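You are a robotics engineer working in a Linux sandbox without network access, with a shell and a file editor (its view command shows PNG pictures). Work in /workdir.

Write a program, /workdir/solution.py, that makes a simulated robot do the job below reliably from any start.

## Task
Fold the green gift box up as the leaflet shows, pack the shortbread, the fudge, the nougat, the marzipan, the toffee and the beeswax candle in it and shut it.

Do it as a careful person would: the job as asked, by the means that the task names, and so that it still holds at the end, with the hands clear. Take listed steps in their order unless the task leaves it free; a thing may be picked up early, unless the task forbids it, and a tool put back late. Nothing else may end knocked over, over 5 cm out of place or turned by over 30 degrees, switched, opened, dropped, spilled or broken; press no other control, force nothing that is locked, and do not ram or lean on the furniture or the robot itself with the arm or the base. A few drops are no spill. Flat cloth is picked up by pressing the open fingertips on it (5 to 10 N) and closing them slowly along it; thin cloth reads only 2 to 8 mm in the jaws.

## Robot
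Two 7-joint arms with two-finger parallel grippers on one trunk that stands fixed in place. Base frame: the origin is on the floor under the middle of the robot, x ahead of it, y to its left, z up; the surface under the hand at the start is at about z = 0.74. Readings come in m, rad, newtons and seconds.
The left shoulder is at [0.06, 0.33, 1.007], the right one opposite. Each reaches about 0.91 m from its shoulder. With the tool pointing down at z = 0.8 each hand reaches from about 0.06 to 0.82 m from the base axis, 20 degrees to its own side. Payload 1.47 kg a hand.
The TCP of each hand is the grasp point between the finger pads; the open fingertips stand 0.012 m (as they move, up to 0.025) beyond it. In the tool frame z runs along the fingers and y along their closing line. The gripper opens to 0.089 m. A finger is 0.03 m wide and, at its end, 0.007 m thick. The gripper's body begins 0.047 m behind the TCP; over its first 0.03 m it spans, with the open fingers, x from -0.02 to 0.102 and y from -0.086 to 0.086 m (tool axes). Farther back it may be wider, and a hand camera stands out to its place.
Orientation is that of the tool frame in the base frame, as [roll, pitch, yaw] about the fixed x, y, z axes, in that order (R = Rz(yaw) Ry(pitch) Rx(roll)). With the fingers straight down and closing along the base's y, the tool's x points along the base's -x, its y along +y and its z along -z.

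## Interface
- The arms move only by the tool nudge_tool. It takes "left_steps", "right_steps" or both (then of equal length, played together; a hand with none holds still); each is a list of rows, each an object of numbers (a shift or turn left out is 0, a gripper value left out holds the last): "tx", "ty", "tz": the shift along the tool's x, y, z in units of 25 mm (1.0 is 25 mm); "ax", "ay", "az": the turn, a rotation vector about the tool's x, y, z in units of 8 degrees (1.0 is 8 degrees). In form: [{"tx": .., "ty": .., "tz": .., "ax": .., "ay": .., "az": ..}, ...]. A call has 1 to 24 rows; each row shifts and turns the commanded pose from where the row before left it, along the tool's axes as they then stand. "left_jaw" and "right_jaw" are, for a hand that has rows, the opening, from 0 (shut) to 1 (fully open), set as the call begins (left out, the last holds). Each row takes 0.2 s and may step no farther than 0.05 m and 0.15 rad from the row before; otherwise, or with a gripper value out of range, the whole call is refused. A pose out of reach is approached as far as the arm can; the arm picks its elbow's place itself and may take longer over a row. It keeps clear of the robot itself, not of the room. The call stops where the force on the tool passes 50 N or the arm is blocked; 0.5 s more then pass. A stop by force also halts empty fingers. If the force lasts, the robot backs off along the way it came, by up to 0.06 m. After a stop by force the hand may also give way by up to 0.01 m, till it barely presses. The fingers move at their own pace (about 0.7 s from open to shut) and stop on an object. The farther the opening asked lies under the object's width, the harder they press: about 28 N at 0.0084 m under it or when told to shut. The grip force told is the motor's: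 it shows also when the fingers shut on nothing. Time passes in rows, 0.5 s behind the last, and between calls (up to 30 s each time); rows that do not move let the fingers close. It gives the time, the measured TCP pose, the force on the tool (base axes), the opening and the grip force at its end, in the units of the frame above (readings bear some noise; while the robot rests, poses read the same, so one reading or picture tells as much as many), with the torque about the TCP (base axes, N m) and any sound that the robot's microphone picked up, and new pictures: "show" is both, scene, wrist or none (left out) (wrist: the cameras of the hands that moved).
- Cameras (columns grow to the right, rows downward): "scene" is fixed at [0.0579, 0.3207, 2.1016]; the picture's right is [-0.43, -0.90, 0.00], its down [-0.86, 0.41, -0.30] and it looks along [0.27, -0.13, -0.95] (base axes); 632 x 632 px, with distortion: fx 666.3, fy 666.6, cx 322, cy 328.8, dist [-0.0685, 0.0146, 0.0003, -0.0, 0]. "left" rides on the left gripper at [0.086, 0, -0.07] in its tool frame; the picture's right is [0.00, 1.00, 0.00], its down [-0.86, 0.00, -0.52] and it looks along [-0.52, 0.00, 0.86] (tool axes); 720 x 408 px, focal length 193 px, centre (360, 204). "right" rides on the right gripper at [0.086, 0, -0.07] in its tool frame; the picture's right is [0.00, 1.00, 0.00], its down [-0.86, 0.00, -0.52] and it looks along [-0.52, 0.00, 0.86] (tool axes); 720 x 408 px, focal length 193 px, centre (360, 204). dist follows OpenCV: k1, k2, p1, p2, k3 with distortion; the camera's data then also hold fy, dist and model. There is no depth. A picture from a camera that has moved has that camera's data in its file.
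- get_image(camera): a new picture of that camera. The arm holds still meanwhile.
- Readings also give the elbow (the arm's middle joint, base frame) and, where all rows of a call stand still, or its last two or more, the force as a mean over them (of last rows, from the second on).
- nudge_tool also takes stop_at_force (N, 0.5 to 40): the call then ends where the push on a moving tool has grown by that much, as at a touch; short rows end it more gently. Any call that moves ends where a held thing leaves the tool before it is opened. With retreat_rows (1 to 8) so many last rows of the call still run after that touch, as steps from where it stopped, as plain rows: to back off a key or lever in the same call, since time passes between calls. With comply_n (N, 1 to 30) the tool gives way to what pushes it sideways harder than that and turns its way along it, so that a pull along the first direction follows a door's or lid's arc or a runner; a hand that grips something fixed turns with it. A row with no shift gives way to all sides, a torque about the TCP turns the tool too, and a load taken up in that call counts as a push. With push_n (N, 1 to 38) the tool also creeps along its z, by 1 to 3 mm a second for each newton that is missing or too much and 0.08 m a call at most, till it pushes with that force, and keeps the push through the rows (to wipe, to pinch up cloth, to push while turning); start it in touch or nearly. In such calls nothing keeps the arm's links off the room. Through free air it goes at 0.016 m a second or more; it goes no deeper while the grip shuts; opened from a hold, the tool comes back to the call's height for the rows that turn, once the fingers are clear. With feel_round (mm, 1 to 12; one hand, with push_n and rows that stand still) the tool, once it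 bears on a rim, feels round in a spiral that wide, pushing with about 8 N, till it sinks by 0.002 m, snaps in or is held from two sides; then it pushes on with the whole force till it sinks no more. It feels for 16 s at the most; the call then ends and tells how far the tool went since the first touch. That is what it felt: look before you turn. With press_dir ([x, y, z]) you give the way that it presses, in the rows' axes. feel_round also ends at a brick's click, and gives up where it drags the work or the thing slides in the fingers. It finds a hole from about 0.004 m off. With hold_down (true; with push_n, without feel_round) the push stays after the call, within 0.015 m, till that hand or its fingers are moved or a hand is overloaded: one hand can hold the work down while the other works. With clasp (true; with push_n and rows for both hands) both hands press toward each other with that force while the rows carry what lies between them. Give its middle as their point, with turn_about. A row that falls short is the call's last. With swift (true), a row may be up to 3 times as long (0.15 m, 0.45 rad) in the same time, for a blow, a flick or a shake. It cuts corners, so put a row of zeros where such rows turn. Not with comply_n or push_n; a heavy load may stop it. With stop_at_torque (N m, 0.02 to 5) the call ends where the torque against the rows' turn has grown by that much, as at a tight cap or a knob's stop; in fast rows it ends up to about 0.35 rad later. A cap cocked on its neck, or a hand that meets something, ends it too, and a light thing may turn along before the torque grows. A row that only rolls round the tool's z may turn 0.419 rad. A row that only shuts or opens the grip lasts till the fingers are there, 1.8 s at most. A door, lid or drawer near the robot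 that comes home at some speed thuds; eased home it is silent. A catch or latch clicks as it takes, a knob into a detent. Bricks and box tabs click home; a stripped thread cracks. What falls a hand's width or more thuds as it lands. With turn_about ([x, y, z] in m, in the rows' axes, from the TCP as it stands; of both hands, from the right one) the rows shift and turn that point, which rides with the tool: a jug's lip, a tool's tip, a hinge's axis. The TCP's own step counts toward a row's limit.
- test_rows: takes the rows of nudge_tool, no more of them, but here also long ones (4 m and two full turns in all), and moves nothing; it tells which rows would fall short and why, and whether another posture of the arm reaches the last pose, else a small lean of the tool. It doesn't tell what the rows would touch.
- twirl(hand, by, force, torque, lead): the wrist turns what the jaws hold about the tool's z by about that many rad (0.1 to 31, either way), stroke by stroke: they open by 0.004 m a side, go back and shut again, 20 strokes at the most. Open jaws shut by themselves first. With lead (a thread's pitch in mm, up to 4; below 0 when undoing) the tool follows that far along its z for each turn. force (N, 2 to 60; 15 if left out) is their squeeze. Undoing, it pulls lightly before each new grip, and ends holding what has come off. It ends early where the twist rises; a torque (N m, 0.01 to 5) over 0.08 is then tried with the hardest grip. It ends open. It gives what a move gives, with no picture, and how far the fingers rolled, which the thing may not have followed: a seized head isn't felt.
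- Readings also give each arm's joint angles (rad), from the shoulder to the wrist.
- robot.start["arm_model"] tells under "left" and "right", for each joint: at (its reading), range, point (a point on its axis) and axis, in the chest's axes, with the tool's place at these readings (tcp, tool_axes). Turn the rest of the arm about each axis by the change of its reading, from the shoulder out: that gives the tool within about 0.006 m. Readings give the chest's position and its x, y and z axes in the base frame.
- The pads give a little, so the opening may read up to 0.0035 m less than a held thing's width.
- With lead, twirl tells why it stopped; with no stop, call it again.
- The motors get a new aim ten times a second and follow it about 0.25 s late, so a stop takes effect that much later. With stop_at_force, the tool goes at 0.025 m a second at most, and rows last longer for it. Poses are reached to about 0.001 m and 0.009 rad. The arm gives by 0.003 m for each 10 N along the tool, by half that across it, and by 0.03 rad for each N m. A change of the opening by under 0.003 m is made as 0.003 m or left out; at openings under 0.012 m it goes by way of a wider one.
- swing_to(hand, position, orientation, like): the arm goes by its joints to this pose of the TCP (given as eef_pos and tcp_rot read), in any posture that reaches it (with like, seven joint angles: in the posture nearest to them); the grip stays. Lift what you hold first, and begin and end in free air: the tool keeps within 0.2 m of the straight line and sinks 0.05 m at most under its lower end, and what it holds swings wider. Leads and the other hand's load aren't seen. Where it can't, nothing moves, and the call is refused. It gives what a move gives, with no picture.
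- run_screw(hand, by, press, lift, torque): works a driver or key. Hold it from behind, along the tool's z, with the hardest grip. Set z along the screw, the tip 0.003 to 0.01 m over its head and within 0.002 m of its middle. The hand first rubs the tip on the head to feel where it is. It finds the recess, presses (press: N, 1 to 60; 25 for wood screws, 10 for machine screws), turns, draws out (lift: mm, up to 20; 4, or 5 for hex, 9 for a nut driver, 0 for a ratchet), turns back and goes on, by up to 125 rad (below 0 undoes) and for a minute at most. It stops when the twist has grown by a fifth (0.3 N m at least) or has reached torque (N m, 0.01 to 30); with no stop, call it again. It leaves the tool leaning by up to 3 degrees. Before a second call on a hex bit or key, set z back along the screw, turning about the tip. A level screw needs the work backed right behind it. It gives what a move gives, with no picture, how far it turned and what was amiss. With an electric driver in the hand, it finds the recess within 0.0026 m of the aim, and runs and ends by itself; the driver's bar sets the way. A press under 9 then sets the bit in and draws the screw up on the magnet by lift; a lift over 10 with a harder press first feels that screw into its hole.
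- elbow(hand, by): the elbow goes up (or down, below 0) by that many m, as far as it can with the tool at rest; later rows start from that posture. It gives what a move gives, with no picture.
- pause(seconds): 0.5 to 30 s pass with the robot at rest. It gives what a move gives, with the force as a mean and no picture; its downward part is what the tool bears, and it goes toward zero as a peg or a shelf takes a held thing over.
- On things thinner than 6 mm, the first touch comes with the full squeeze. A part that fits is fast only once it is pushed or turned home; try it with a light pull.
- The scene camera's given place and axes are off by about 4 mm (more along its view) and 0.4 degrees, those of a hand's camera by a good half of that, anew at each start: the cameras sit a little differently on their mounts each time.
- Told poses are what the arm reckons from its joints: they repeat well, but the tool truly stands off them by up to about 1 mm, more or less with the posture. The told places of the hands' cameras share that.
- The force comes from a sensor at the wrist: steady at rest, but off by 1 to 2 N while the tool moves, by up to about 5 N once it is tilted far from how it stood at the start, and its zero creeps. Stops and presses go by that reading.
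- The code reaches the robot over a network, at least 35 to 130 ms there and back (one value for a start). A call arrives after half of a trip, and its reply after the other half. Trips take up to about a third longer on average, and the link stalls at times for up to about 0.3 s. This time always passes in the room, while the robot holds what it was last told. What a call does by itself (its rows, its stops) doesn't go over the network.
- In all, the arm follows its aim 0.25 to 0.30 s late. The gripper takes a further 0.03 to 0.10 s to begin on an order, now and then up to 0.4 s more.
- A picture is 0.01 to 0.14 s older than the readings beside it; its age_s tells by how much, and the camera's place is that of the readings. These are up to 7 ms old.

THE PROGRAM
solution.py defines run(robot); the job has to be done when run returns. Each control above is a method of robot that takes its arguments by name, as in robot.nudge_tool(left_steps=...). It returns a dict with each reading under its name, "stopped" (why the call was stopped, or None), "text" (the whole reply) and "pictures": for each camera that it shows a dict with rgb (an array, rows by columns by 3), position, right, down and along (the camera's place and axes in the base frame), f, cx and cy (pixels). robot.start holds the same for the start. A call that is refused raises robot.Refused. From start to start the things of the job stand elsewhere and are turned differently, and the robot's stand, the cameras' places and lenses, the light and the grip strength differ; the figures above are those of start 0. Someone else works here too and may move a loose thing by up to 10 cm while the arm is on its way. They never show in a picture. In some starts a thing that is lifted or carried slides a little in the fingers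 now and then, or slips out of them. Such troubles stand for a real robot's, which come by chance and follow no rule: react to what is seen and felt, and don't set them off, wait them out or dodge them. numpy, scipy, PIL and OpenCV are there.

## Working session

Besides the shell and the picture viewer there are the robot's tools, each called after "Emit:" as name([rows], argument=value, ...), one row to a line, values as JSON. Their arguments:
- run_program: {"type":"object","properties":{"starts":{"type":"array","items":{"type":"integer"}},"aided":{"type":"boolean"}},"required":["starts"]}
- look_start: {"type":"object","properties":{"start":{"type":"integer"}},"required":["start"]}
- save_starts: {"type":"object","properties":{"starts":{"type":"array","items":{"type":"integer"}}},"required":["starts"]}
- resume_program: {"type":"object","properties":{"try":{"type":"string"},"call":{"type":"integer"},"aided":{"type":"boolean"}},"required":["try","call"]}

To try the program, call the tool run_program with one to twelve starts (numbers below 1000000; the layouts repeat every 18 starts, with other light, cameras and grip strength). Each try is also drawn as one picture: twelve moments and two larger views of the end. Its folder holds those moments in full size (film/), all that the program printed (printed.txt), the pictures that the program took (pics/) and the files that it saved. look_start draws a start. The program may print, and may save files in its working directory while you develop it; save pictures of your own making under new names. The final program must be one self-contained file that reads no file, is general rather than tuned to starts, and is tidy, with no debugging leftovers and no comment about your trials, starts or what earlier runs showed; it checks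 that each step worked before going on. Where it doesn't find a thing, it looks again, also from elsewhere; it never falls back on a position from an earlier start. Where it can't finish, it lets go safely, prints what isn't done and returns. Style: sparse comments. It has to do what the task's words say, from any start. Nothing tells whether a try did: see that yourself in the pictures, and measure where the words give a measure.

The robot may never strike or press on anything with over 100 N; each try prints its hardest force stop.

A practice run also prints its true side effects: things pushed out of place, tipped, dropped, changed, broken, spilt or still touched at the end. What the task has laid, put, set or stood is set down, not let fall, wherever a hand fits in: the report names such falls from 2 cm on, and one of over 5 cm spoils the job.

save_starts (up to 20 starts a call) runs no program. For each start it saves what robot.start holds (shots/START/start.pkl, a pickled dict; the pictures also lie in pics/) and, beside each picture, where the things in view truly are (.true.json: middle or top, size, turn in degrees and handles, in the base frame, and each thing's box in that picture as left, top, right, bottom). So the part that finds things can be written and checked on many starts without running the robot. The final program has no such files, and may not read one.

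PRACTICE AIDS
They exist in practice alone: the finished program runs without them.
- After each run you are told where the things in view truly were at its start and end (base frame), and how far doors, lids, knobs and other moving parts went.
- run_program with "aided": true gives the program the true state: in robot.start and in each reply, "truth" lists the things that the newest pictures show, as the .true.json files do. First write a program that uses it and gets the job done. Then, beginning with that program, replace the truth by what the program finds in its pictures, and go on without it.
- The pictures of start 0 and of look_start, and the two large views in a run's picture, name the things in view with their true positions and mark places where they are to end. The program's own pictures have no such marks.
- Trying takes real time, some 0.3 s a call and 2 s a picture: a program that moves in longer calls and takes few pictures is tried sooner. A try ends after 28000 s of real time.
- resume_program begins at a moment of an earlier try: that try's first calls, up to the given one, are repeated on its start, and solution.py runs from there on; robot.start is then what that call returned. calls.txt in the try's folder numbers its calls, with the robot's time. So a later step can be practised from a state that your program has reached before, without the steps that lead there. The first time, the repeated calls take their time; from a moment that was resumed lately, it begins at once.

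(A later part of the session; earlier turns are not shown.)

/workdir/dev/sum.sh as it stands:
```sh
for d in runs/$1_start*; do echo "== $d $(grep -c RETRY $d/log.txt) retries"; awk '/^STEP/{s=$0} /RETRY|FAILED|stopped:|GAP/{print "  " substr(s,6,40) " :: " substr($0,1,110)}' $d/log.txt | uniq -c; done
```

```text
truly, at the start (base frame, m): green gift box middle [0.477, 0.208, 0.741], turned -7.0 degrees; shortbread middle [0.353, -0.007, 0.75], turned -55.0 degrees; green gift box inside top [0.477, 0.21, 0.743], turned -7.0 degrees; fudge middle [0.455, -0.045, 0.75], turned -44.0 degrees; nougat middle [0.361, -0.09, 0.75], turned -2.0 degrees; marzipan middle [0.393, -0.211, 0.749], turned 175.0 degrees; toffee middle [0.495, -0.186, 0.749], turned -158.0 degrees; beeswax candle middle [0.574, -0.012, 0.75], turned -28.0 degrees; green gift box back wall middle [0.49, 0.308, 0.741], turned to -0.0 degrees (shut 90.0, open 0.0); green gift box left side middle [0.357, 0.223, 0.741], turned to -0.0 degrees (shut 90.0, open 0.0); green gift box left back ear middle [0.37, 0.323, 0.741], turned to 0.0 degrees (shut 90.0, open 0.0); green gift box right side middle [0.597, 0.193, 0.741], turned to 0.0 degrees (shut 90.0, open 0.0); green gift box right back ear middle [0.609, 0.292, 0.741], turned to 0.0 degrees (shut 90.0, open 0.0); green gift box front wall middle [0.464, 0.108, 0.741], turned to -0.0 degrees (shut 90.0, open 0.0); green gift box lid middle [0.502, 0.403, 0.741], turned to 0.0 degrees (shut 90.0, open 0.0); green gift box wall top middle [0.461, 0.081, 0.741], turned to -0.0 degrees (shut 90.0, open 0.0)
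truly, at the end (base frame, m): green gift box middle [0.474, 0.098, 0.741], turned 9.0 degrees; orange charging lead middle [0.392, -0.298, 0.742]; orange flat plug middle [0.492, -0.277, 0.745], turned -91.0 degrees; orange round plug middle [0.491, -0.323, 0.746], turned -91.0 degrees; red charging lead middle [0.391, -0.398, 0.742]; red flat plug middle [0.49, -0.377, 0.745], turned -91.0 degrees; red round plug middle [0.489, -0.423, 0.746], turned -91.0 degrees; yellow flat plug middle [0.488, -0.477, 0.745], turned -91.0 degrees; green gift box wall top middle [0.485, 0.025, 0.79], turned to 87.0 degrees (shut 90.0, open 0.0); green gift box front wall middle [0.486, 0.022, 0.766], turned to 89.4 degrees (shut 90.0, open 0.0); green gift box inner wall middle [0.485, 0.029, 0.766], turned to 92.1 degrees (shut 90.0, open 0.0); green gift box lid flap middle [0.484, 0.034, 0.771], turned to 87.5 degrees (shut 90.0, open 0.0); green gift box left side middle [0.378, 0.082, 0.766], turned to 89.1 degrees (shut 90.0, open 0.0); green gift box left lid wing middle [0.383, 0.087, 0.772], turned to 92.2 degrees (shut 90.0, open 0.0); green gift box right front ear middle [0.552, 0.036, 0.766], turned to 89.6 degrees (shut 90.0, open 0.0); green gift box lid middle [0.472, 0.105, 0.79], turned to 92.0 degrees (shut 90.0, open 0.0)
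truly, parts that move: green gift box back wall turns from 90 (shut) to 0 (open) degrees: -0 at the start, -0.1 to 90.5 on the way, 87.3 at the end; green gift box left side turns from 90 (shut) to 0 (open) degrees: -0 at the start, -0 to 158.7 on the way, 89.1 at the end; green gift box left back ear turns from 90 (shut) to 0 (open) degrees: 0 at the start, -71.3 to 172 on the way, 89.4 at the end; green gift box right side turns from 90 (shut) to 0 (open) degrees: 0 at the start, 0 to 157.4 on the way, 89.2 at the end; green gift box right back ear turns from 90 (shut) to 0 (open) degrees: 0 at the start, -66.4 to 172 on the way, 89.4 at the end; green gift box front wall turns from 90 (shut) to 0 (open) degrees: -0 at the start, -0 to 90.7 on the way, 89.4 at the end; green gift box lid turns from 90 (shut) to 0 (open) degrees: 0 at the start, 0 to 92 on the way, 92 at the end; green gift box wall top turns from 90 (shut) to 0 (open) degrees: -0 at the start, -0 to 87.8 on the way, 87 at the end

start 232: the program ran to its end; ended at 821 s after 507 calls; force stops 0; side effects: none; picture: runs/081_start232/film.png
truly, at the start (base frame, m): green gift box middle [0.551, 0.208, 0.741], turned 0.0 degrees; shortbread middle [0.464, -0.029, 0.75], turned 80.0 degrees; green gift box inside top [0.551, 0.21, 0.743], turned 0.0 degrees; fudge middle [0.589, -0.153, 0.75], turned 135.0 degrees; nougat middle [0.405, -0.154, 0.75], turned 107.0 degrees; marzipan middle [0.493, -0.173, 0.749], turned 4.0 degrees; toffee middle [0.613, -0.02, 0.749], turned -144.0 degrees; beeswax candle middle [0.538, 0.0, 0.75], turned -54.0 degrees; green gift box left side middle [0.431, 0.207, 0.741], turned to -0.0 degrees (shut 90.0, open 0.0); green gift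 box left front ear middle [0.432, 0.105, 0.741], turned to -0.0 degrees (shut 90.0, open 0.0); green gift box left back ear middle [0.43, 0.308, 0.741], turned to 0.0 degrees (shut 90.0, open 0.0); green gift box front wall middle [0.552, 0.107, 0.741], turned to -0.0 degrees (shut 90.0, open 0.0); green gift box wall top middle [0.552, 0.08, 0.741], turned to -0.0 degrees (shut 90.0, open 0.0); orange charging lead middle [0.413, -0.294, 0.742]; orange flat plug middle [0.513, -0.281, 0.745], turned -96.0 degrees; green gift box inner wall middle [0.552, 0.053, 0.741], turned to 0.0 degrees (shut 90.0, open 0.0)
truly, at the end (base frame, m): orange charging lead middle [0.413, -0.294, 0.742]; red charging lead middle [0.403, -0.394, 0.742]; orange flat plug middle [0.513, -0.281, 0.745], turned -96.0 degrees; orange round plug middle [0.509, -0.327, 0.746], turned -96.0 degrees; red flat plug middle [0.504, -0.381, 0.745], turned -96.0 degrees; red round plug middle [0.499, -0.427, 0.746], turned -96.0 degrees; yellow flat plug middle [0.494, -0.48, 0.745], turned -96.0 degrees; green gift box wall top middle [0.523, 0.043, 0.79], turned to 87.8 degrees (shut 90.0, open 0.0); green gift box front wall middle [0.524, 0.04, 0.766], turned to 89.4 degrees (shut 90.0, open 0.0); green gift box inner wall middle [0.523, 0.047, 0.766], turned to 91.3 degrees (shut 90.0, open 0.0); green gift box lid flap middle [0.522, 0.051, 0.771], turned to 87.3 degrees (shut 90.0, open 0.0); green gift box left side middle [0.419, 0.106, 0.766], turned to 89.2 degrees (shut 90.0, open 0.0); green gift box left lid wing middle [0.425, 0.111, 0.772], turned to 95.7 degrees (shut 90.0, open 0.0); green gift box back wall middle [0.507, 0.193, 0.766], turned to 87.3 degrees (shut 90.0,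 open 0.0); green gift box right front ear middle [0.591, 0.05, 0.766], turned to 89.6 degrees (shut 90.0, open 0.0); green gift box lid middle [0.515, 0.123, 0.79], turned to 92.2 degrees (shut 90.0, open 0.0)
truly, parts that move: green gift box left side turns from 90 (shut) to 0 (open) degrees: -0 at the start, -0 to 158.6 on the way, 89.2 at the end; green gift box left front ear turns from 90 (shut) to 0 (open) degrees: -0 at the start, -71.1 to 158.3 on the way, 89.6 at the end; green gift box left back ear turns from 90 (shut) to 0 (open) degrees: 0 at the start, -71.1 to 172 on the way, 89.4 at the end; green gift box front wall turns from 90 (shut) to 0 (open) degrees: -0 at the start, -0 to 90.6 on the way, 89.4 at the end; green gift box wall top turns from 90 (shut) to 0 (open) degrees: -0 at the start, -0 to 88.2 on the way, 87.8 at the end; green gift box inner wall turns from 90 (shut) to 0 (open) degrees: 0 at the start, 0 to 129.3 on the way, 91.3 at the end; green gift box left lid wing turns from 90 (shut) to 0 (open) degrees: 0 at the start, 0 to 171.9 on the way, 95.7 at the end; green gift box back wall turns from 90 (shut) to 0 (open) degrees: 0 at the start, -0.1 to 90.5 on the way, 87.3 at the end

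start 234: the program ran to its end; ended at 888 s after 516 calls; force stops 2, the hardest at 50 N; side effects: none; picture: runs/081_start234/film.png
truly, at the start (base frame, m): green gift box middle [0.46, 0.267, 0.741], turned -1.0 degrees; shortbread middle [0.56, 0.055, 0.75], turned 16.0 degrees; green gift box inside top [0.46, 0.269, 0.743], turned -1.0 degrees; fudge middle [0.412, -0.015, 0.75], turned -56.0 degrees; nougat middle [0.354, 0.07, 0.75], turned 158.0 degrees; marzipan middle [0.368, -0.113, 0.749], turned 147.0 degrees; toffee middle [0.466, -0.151, 0.749], turned -55.0 degrees; beeswax candle middle [0.502, -0.041, 0.75], turned 131.0 degrees; orange flat plug middle [0.543, -0.219, 0.745], turned -84.0 degrees; orange charging lead middle [0.447, -0.252, 0.742]; orange round plug middle [0.548, -0.265, 0.746], turned -84.0 degrees; red flat plug middle [0.554, -0.318, 0.745], turned -84.0 degrees; red charging lead middle [0.458, -0.352, 0.742]; red round plug middle [0.559, -0.364, 0.746], turned -84.0 degrees; yellow flat plug middle [0.564, -0.418, 0.745], turned -84.0 degrees; brushroll leaflet middle [0.761, -0.033, 0.873], turned 96.0 degrees
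truly, at the end (base frame, m): orange charging lead middle [0.447, -0.252, 0.742]; red charging lead middle [0.458, -0.352, 0.742]; orange flat plug middle [0.543, -0.219, 0.745], turned -84.0 degrees; orange round plug middle [0.548, -0.265, 0.746], turned -84.0 degrees; red flat plug middle [0.554, -0.318, 0.745], turned -84.0 degrees; red round plug middle [0.559, -0.364, 0.746], turned -84.0 degrees; yellow flat plug middle [0.564, -0.418, 0.745], turned -84.0 degrees; green gift box back wall middle [0.465, 0.232, 0.766], turned to 87.3 degrees (shut 90.0, open 0.0); green gift box right back ear middle [0.535, 0.243, 0.766], turned to 89.4 degrees (shut 90.0, open 0.0); gift box leaflet middle [0.714, 0.408, 0.873], turned -82.0 degrees; green gift box wall top middle [0.497, 0.084, 0.79], turned to 87.5 degrees (shut 90.0, open 0.0); green gift box front wall middle [0.497, 0.081, 0.766], turned to 89.4 degrees (shut 90.0, open 0.0); green gift box inner wall middle [0.496, 0.088, 0.766], turned to 91.7 degrees (shut 90.0, open 0.0); green gift box lid flap middle [0.495, 0.093, 0.771], turned to 87.3 degrees (shut 90.0, open 0.0); green gift box lid middle [0.48, 0.163, 0.79], turned to 92.2 degrees (shut 90.0, open 0.0); green gift box left lid wing middle [0.391, 0.141, 0.772], turned to 92.7 degrees (shut 90.0, open 0.0)
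truly, parts that move: green gift box front wall turns from 90 (shut) to 0 (open) degrees: -0 at the start, -0.1 to 90.7 on the way, 89.4 at the end; green gift box wall top turns from 90 (shut) to 0 (open) degrees: -0 at the start, -0 to 88.5 on the way, 87.5 at the end; green gift box left front ear turns from 90 (shut) to 0 (open) degrees: -0 at the start, -70.5 to 155.6 on the way, 89.6 at the end; green gift box inner wall turns from 90 (shut) to 0 (open) degrees: -0 at the start, -0 to 126.5 on the way, 91.7 at the end; green gift box left side turns from 90 (shut) to 0 (open) degrees: -0 at the start, -0 to 158.4 on the way, 89.2 at the end; green gift box back wall turns from 90 (shut) to 0 (open) degrees: -0 at the start, -0.6 to 90.5 on the way, 87.3 at the end; green gift box left back ear turns from 90 (shut) to 0 (open) degrees: 0 at the start, -70.4 to 167.2 on the way, 89.4 at the end; green gift box right back ear turns from 90 (shut) to 0 (open) degrees: 0 at the start, -70.4 to 172 on the way, 89.4 at the end

start 236: the program ran to its end; ended at 767 s after 460 calls; force stops 1, the hardest at 50 N; side effects: none; picture: runs/081_start236/film.png
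truly, at the start (base frame, m): green gift box middle [0.363, 0.218, 0.741], turned 9.0 degrees; shortbread middle [0.418, -0.008, 0.75], turned -18.0 degrees; green gift box inside top [0.363, 0.22, 0.743], turned 9.0 degrees; fudge middle [0.33, -0.045, 0.75], turned 142.0 degrees; nougat middle [0.365, -0.179, 0.75], turned -70.0 degrees; marzipan middle [0.43, -0.073, 0.749], turned -168.0 degrees; toffee middle [0.435, -0.15, 0.749], turned -155.0 degrees; beeswax candle middle [0.281, -0.147, 0.75], turned 12.0 degrees; green gift box right front ear middle [0.499, 0.136, 0.741], turned to -0.0 degrees (shut 90.0, open 0.0); green gift box front wall middle [0.38, 0.119, 0.741], turned to -0.0 degrees (shut 90.0, open 0.0); green gift box wall top middle [0.384, 0.092, 0.741], turned to -0.0 degrees (shut 90.0, open 0.0); green gift box inner wall middle [0.388, 0.065, 0.741], turned to -0.0 degrees (shut 90.0, open 0.0); green gift box right side middle [0.482, 0.238, 0.741], turned to 0.0 degrees (shut 90.0, open 0.0); red flat plug middle [0.438, -0.325, 0.745], turned -90.0 degrees; red round plug middle [0.439, -0.371, 0.746], turned -90.0 degrees; orange round plug middle [0.438, -0.271, 0.746], turned -90.0 degrees
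truly, at the end (base frame, m): green gift box inside top [0.413, 0.132, 0.743], turned 9.0 degrees; orange charging lead middle [0.338, -0.249, 0.742]; orange round plug middle [0.438, -0.271, 0.746], turned -90.0 degrees; orange flat plug middle [0.437, -0.225, 0.745], turned -90.0 degrees; red charging lead middle [0.339, -0.349, 0.742]; red flat plug middle [0.438, -0.325, 0.745], turned -90.0 degrees; red round plug middle [0.439, -0.371, 0.746], turned -90.0 degrees; yellow flat plug middle [0.439, -0.425, 0.745], turned -90.0 degrees; green gift box wall top middle [0.425, 0.057, 0.79], turned to 87.2 degrees (shut 90.0, open 0.0); green gift box front wall middle [0.426, 0.054, 0.766], turned to 89.4 degrees (shut 90.0, open 0.0); green gift box inner wall middle [0.424, 0.061, 0.766], turned to 91.9 degrees (shut 90.0, open 0.0); green gift box lid flap middle [0.424, 0.066, 0.771], turned to 87.4 degrees (shut 90.0, open 0.0); green gift box back wall middle [0.401, 0.207, 0.766], turned to 87.3 degrees (shut 90.0, open 0.0); green gift box right back ear middle [0.47, 0.214, 0.766], turned to 89.4 degrees (shut 90.0, open 0.0); green gift box right front ear middle [0.492, 0.068, 0.766], turned to 89.6 degrees (shut 90.0, open 0.0); brushroll leaflet middle [0.672, -0.061, 0.873], turned 90.0 degrees
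truly, parts that move: green gift box right front ear turns from 90 (shut) to 0 (open) degrees: -0 at the start, -71.5 to 157.8 on the way, 89.6 at the end; green gift box front wall turns from 90 (shut) to 0 (open) degrees: -0 at the start, -0 to 90.7 on the way, 89.4 at the end; green gift box wall top turns from 90 (shut) to 0 (open) degrees: -0 at the start, -0.3 to 87.8 on the way, 87.2 at the end; green gift box inner wall turns from 90 (shut) to 0 (open) degrees: -0 at the start, -0 to 125.9 on the way, 91.9 at the end; green gift box right side turns from 90 (shut) to 0 (open) degrees: 0 at the start, 0 to 158.8 on the way, 89.2 at the end; green gift box right back ear turns from 90 (shut) to 0 (open) degrees: 0 at the start, -71.5 to 172 on the way, 89.4 at the end; green gift box back wall turns from 90 (shut) to 0 (open) degrees: -0 at the start, -0.1 to 90.5 on the way, 87.3 at the end; green gift box right lid wing turns from 90 (shut) to 0 (open) degrees: 0 at the start, 0 to 167.8 on the way, 94.9 at the end

start 250: the program ran to its end; ended at 826 s after 496 calls; force stops 1, the hardest at 51 N; side effects: none; picture: runs/081_start250/film.png
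truly, at the start (base frame, m): green gift box middle [0.551, 0.208, 0.741], turned 0.0 degrees; shortbread middle [0.464, -0.029, 0.75], turned 80.0 degrees; green gift box inside top [0.551, 0.21, 0.743], turned 0.0 degrees; fudge middle [0.589, -0.153, 0.75], turned 135.0 degrees; nougat middle [0.405, -0.154, 0.75], turned 107.0 degrees; marzipan middle [0.493, -0.173, 0.749], turned 4.0 degrees; toffee middle [0.613, -0.02, 0.749], turned -144.0 degrees; beeswax candle middle [0.538, 0.0, 0.75], turned -54.0 degrees; orange flat plug middle [0.513, -0.281, 0.745], turned -96.0 degrees; orange round plug middle [0.509, -0.327, 0.746], turned -96.0 degrees; brushroll leaflet middle [0.764, -0.143, 0.873], turned 84.0 degrees; red flat plug middle [0.504, -0.381, 0.745], turned -96.0 degrees; orange charging lead middle [0.413, -0.294, 0.742]; red round plug middle [0.499, -0.427, 0.746], turned -96.0 degrees; green gift box left side middle [0.431, 0.207, 0.741], turned to -0.0 degrees (shut 90.0, open 0.0); red charging lead middle [0.403, -0.394, 0.742]
truly, at the end (base frame, m): orange charging lead middle [0.413, -0.294, 0.742]; red charging lead middle [0.403, -0.394, 0.742]; orange flat plug middle [0.513, -0.281, 0.745], turned -96.0 degrees; orange round plug middle [0.509, -0.327, 0.746], turned -96.0 degrees; red flat plug middle [0.504, -0.381, 0.745], turned -96.0 degrees; red round plug middle [0.499, -0.427, 0.746], turned -96.0 degrees; yellow flat plug middle [0.494, -0.48, 0.745], turned -96.0 degrees; green gift box wall top middle [0.509, 0.049, 0.789], turned to 92.9 degrees (shut 90.0, open 0.0); green gift box front wall middle [0.51, 0.046, 0.766], turned to 89.4 degrees (shut 90.0, open 0.0); green gift box inner wall middle [0.509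, 0.053, 0.766], turned to 86.3 degrees (shut 90.0, open 0.0); green gift box lid flap middle [0.508, 0.057, 0.771], turned to 87.3 degrees (shut 90.0, open 0.0); green gift box back wall middle [0.485, 0.198, 0.766], turned to 87.3 degrees (shut 90.0, open 0.0); green gift box left side middle [0.402, 0.106, 0.766], turned to 89.5 degrees (shut 90.0, open 0.0); green gift box left lid wing middle [0.408, 0.111, 0.772], turned to 95.5 degrees (shut 90.0, open 0.0); green gift box right back ear middle [0.555, 0.205, 0.766], turned to 89.4 degrees (shut 90.0, open 0.0); green gift box right front ear middle [0.576, 0.06, 0.766], turned to 89.6 degrees (shut 90.0, open 0.0)
truly, parts that move: green gift box left side turns from 90 (shut) to 0 (open) degrees: -0 at the start, -0 to 158.7 on the way, 89.5 at the end; green gift box left front ear turns from 90 (shut) to 0 (open) degrees: -0 at the start, -71.2 to 159.7 on the way, 89.6 at the end; green gift box left back ear turns from 90 (shut) to 0 (open) degrees: 0 at the start, -71.1 to 171.8 on the way, 89.4 at the end; green gift box front wall turns from 90 (shut) to 0 (open) degrees: -0 at the start, -0 to 91.3 on the way, 89.4 at the end; green gift box left lid wing turns from 90 (shut) to 0 (open) degrees: 0 at the start, -0.1 to 172 on the way, 95.5 at the end; green gift box back wall turns from 90 (shut) to 0 (open) degrees: 0 at the start, -0.1 to 90.5 on the way, 87.3 at the end; green gift box lid turns from 90 (shut) to 0 (open) degrees: 0 at the start, 0 to 92.2 on the way, 92.2 at the end; green gift box lid flap turns from 90 (shut) to 0 (open) degrees: 0 at the start, 0 to 102.5 on the way, 87.3 at the end

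start 254: the program ran to its end; ended at 836 s after 467 calls; force stops 0; side effects: none; picture: runs/081_start254/film.png
truly, at the start (base frame, m): green gift box middle [0.363, 0.218, 0.741], turned 9.0 degrees; shortbread middle [0.418, -0.008, 0.75], turned -18.0 degrees; green gift box inside top [0.363, 0.22, 0.743], turned 9.0 degrees; fudge middle [0.33, -0.045, 0.75], turned 142.0 degrees; nougat middle [0.365, -0.179, 0.75], turned -70.0 degrees; marzipan middle [0.43, -0.073, 0.749], turned -168.0 degrees; toffee middle [0.435, -0.15, 0.749], turned -155.0 degrees; beeswax candle middle [0.281, -0.147, 0.75], turned 12.0 degrees; brushroll leaflet middle [0.672, -0.061, 0.873], turned 90.0 degrees; orange flat plug middle [0.437, -0.225, 0.745], turned -90.0 degrees; orange round plug middle [0.438, -0.271, 0.746], turned -90.0 degrees; red flat plug middle [0.438, -0.325, 0.745], turned -90.0 degrees; green gift box right front ear middle [0.499, 0.136, 0.741], turned to -0.0 degrees (shut 90.0, open 0.0); green gift box front wall middle [0.38, 0.119, 0.741], turned to -0.0 degrees (shut 90.0, open 0.0); green gift box wall top middle [0.384, 0.092, 0.741], turned to -0.0 degrees (shut 90.0, open 0.0); red round plug middle [0.439, -0.371, 0.746], turned -90.0 degrees
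truly, at the end (base frame, m): orange charging lead middle [0.338, -0.249, 0.742]; orange round plug middle [0.438, -0.271, 0.746], turned -90.0 degrees; orange flat plug middle [0.437, -0.225, 0.745], turned -90.0 degrees; red charging lead middle [0.339, -0.349, 0.742]; red flat plug middle [0.438, -0.325, 0.745], turned -90.0 degrees; red round plug middle [0.439, -0.371, 0.746], turned -90.0 degrees; yellow flat plug middle [0.439, -0.425, 0.745], turned -90.0 degrees; green gift box wall top middle [0.431, 0.056, 0.79], turned to 87.2 degrees (shut 90.0, open 0.0); green gift box front wall middle [0.431, 0.053, 0.766], turned to 89.4 degrees (shut 90.0, open 0.0); green gift box inner wall middle [0.43, 0.06, 0.766], turned to 92.0 degrees (shut 90.0, open 0.0); green gift box lid flap middle [0.429, 0.064, 0.771], turned to 87.4 degrees (shut 90.0, open 0.0); green gift box back wall middle [0.403, 0.205, 0.766], turned to 87.3 degrees (shut 90.0, open 0.0); green gift box right back ear middle [0.473, 0.213, 0.766], turned to 89.4 degrees (shut 90.0, open 0.0); green gift box right front ear middle [0.497, 0.068, 0.766], turned to 89.6 degrees (shut 90.0, open 0.0); brushroll leaflet middle [0.672, -0.061, 0.873], turned 90.0 degrees; green gift box left side middle [0.322, 0.111, 0.766], turned to 89.1 degrees (shut 90.0, open 0.0)
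truly, parts that move: green gift box right front ear turns from 90 (shut) to 0 (open) degrees: -0 at the start, -71.9 to 157.8 on the way, 89.6 at the end; green gift box front wall turns from 90 (shut) to 0 (open) degrees: -0 at the start, -0 to 91.1 on the way, 89.4 at the end; green gift box wall top turns from 90 (shut) to 0 (open) degrees: -0 at the start, -0 to 87.9 on the way, 87.2 at the end; green gift box inner wall turns from 90 (shut) to 0 (open) degrees: -0 at the start, -0.1 to 125.1 on the way, 92 at the end; green gift box right side turns from 90 (shut) to 0 (open) degrees: 0 at the start, 0 to 158.9 on the way, 89.2 at the end; green gift box right back ear turns from 90 (shut) to 0 (open) degrees: 0 at the start, -71.8 to 172 on the way, 89.4 at the end; green gift box back wall turns from 90 (shut) to 0 (open) degrees: -0 at the start, -0.5 to 90.5 on the way, 87.3 at the end; green gift box right lid wing turns from 90 (shut) to 0 (open) degrees: 0 at the start, 0 to 167.6 on the way, 93.2 at the end
```

```bash
cd /workdir && ls && sh dev/sum.sh 081 2>&1 | tail -80
```

```text
__pycache__
b.sh
dev
fin.sh
hist.pkl
log.txt
pics
runs
shots
solution.py
src
start0
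== runs/081_start224 0 retries
      1   locking the front wall () ::    stopped: stopped in row 4 (right hand): the held thing left the tool; the commanded pose is now the measure
      1   locking the front wall () ::    stopped: stopped in row 1 (right hand): the held thing left the tool; the commanded pose is now the measure
      1   packing the shortbread ('shortbread',) ::    stopped: stopped in row 9 (right hand): the force on the tool changed by as much as was asked; the commande
      1   packing the beeswax candle ('beeswax can ::    stopped: stopped in row 9 (right hand): the force on the tool changed by as much as was asked; the commande
      1   shutting the lid () ::    stopped: stopped in row 13 (left hand): the held thing left the tool; the commanded pose is now the measure
== runs/081_start225 1 retries
      1   packing the shortbread ('shortbread',) ::    stopped: stopped in row 9 (right hand): the force on the tool changed by as much as was asked; the commande
      1   packing the nougat ('nougat',) :: RETRY None
== runs/081_start226 1 retries
      1   packing the fudge ('fudge',) ::    stopped: stopped in row 9 (right hand): the force on the tool changed by as much as was asked; the commande
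      1   packing the beeswax candle ('beeswax can :: RETRY None
== runs/081_start227 2 retries
      1   packing the toffee ('toffee',) ::    stopped: stopped in row 7 (right hand): the force on the tool changed by as much as was asked; the commande
      1   packing the toffee ('toffee',) :: RETRY None
      1   packing the toffee ('toffee',) ::    stopped: stopped in row 7 (right hand): the force on the tool changed by as much as was asked; the commande
      1   packing the toffee ('toffee',) :: RETRY None
== runs/081_start228 2 retries
      1   locking the front wall () ::    stopped: stopped in row 4 (right hand): the held thing left the tool; the commanded pose is now the measure
      1   locking the front wall () ::    stopped: stopped in row 5 (right hand): the held thing left the tool; the commanded pose is now the measure
      1   packing the fudge ('fudge',) :: RETRY there is no free way for a hand
      1   packing the fudge ('fudge',) ::    stopped: stopped in row 7 (right hand): the force on the tool changed by as much as was asked; the commande
      1   packing the fudge ('fudge',) :: RETRY there is no free way for a hand
      1   packing the fudge ('fudge',) ::    stopped: stopped in row 7 (right hand): the force on the tool changed by as much as was asked; the commande
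      1   packing the marzipan ('marzipan',) ::    stopped: stopped in row 9 (right hand): the force on the tool changed by as much as was asked; the commande
      1   packing the beeswax candle ('beeswax can ::    stopped: stopped in row 9 (right hand): the force on the tool changed by as much as was asked; the commande
== runs/081_start229 0 retries
== runs/081_start230 1 retries
      1   packing the marzipan ('marzipan',) :: RETRY None
== runs/081_start232 1 retries
      1   folding the near side ('near side',) :: RETRY None
== runs/081_start234 1 retries
      1   locking the front wall () ::    stopped: stopped in row 6 (left hand): the force on the tool passed its limit at 50 N (the readings are fro
      1   locking the front wall () ::    stopped: stopped in row 6 (right hand): the held thing left the tool; the commanded pose is now the measure
      1   locking the front wall () ::    stopped: stopped in row 2 (left hand): the force on the tool passed its limit at 50 N (the readings are fro
      1   locking the front wall () :: RETRY stopped in row 2 (left hand): the force 
      1   locking the front wall () ::    stopped: stopped in row 4 (right hand): the held thing left the tool; the commanded pose is now the measure
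      1   shutting the lid () ::    stopped: stopped in row 2 (left hand): the held thing left the tool; the commanded pose is now the measured
== runs/081_start236 0 retries
      1   creasing the inner wall ('inner wall',) ::    stopped: stopped in row 4 (left hand): the force on the tool passed its limit at 50 N (the readings are fro
== runs/081_start250 1 retries
      1   shutting the lid () ::    stopped: stopped in row 10 (right hand): the force on the tool passed its limit at 51 N (the readings are f
      1   shutting the lid () :: RETRY stopped in row 10 (right hand): the forc
      1   shutting the lid () ::    stopped: stopped in row 13 (left hand): the held thing left the tool; the commanded pose is now the measure
== runs/081_start254 1 retries
      1   packing the shortbread ('shortbread',) ::    stopped: stopped in row 9 (right hand): the force on the tool changed by as much as was asked; the commande
      1   packing the beeswax candle ('beeswax can :: RETRY None
```

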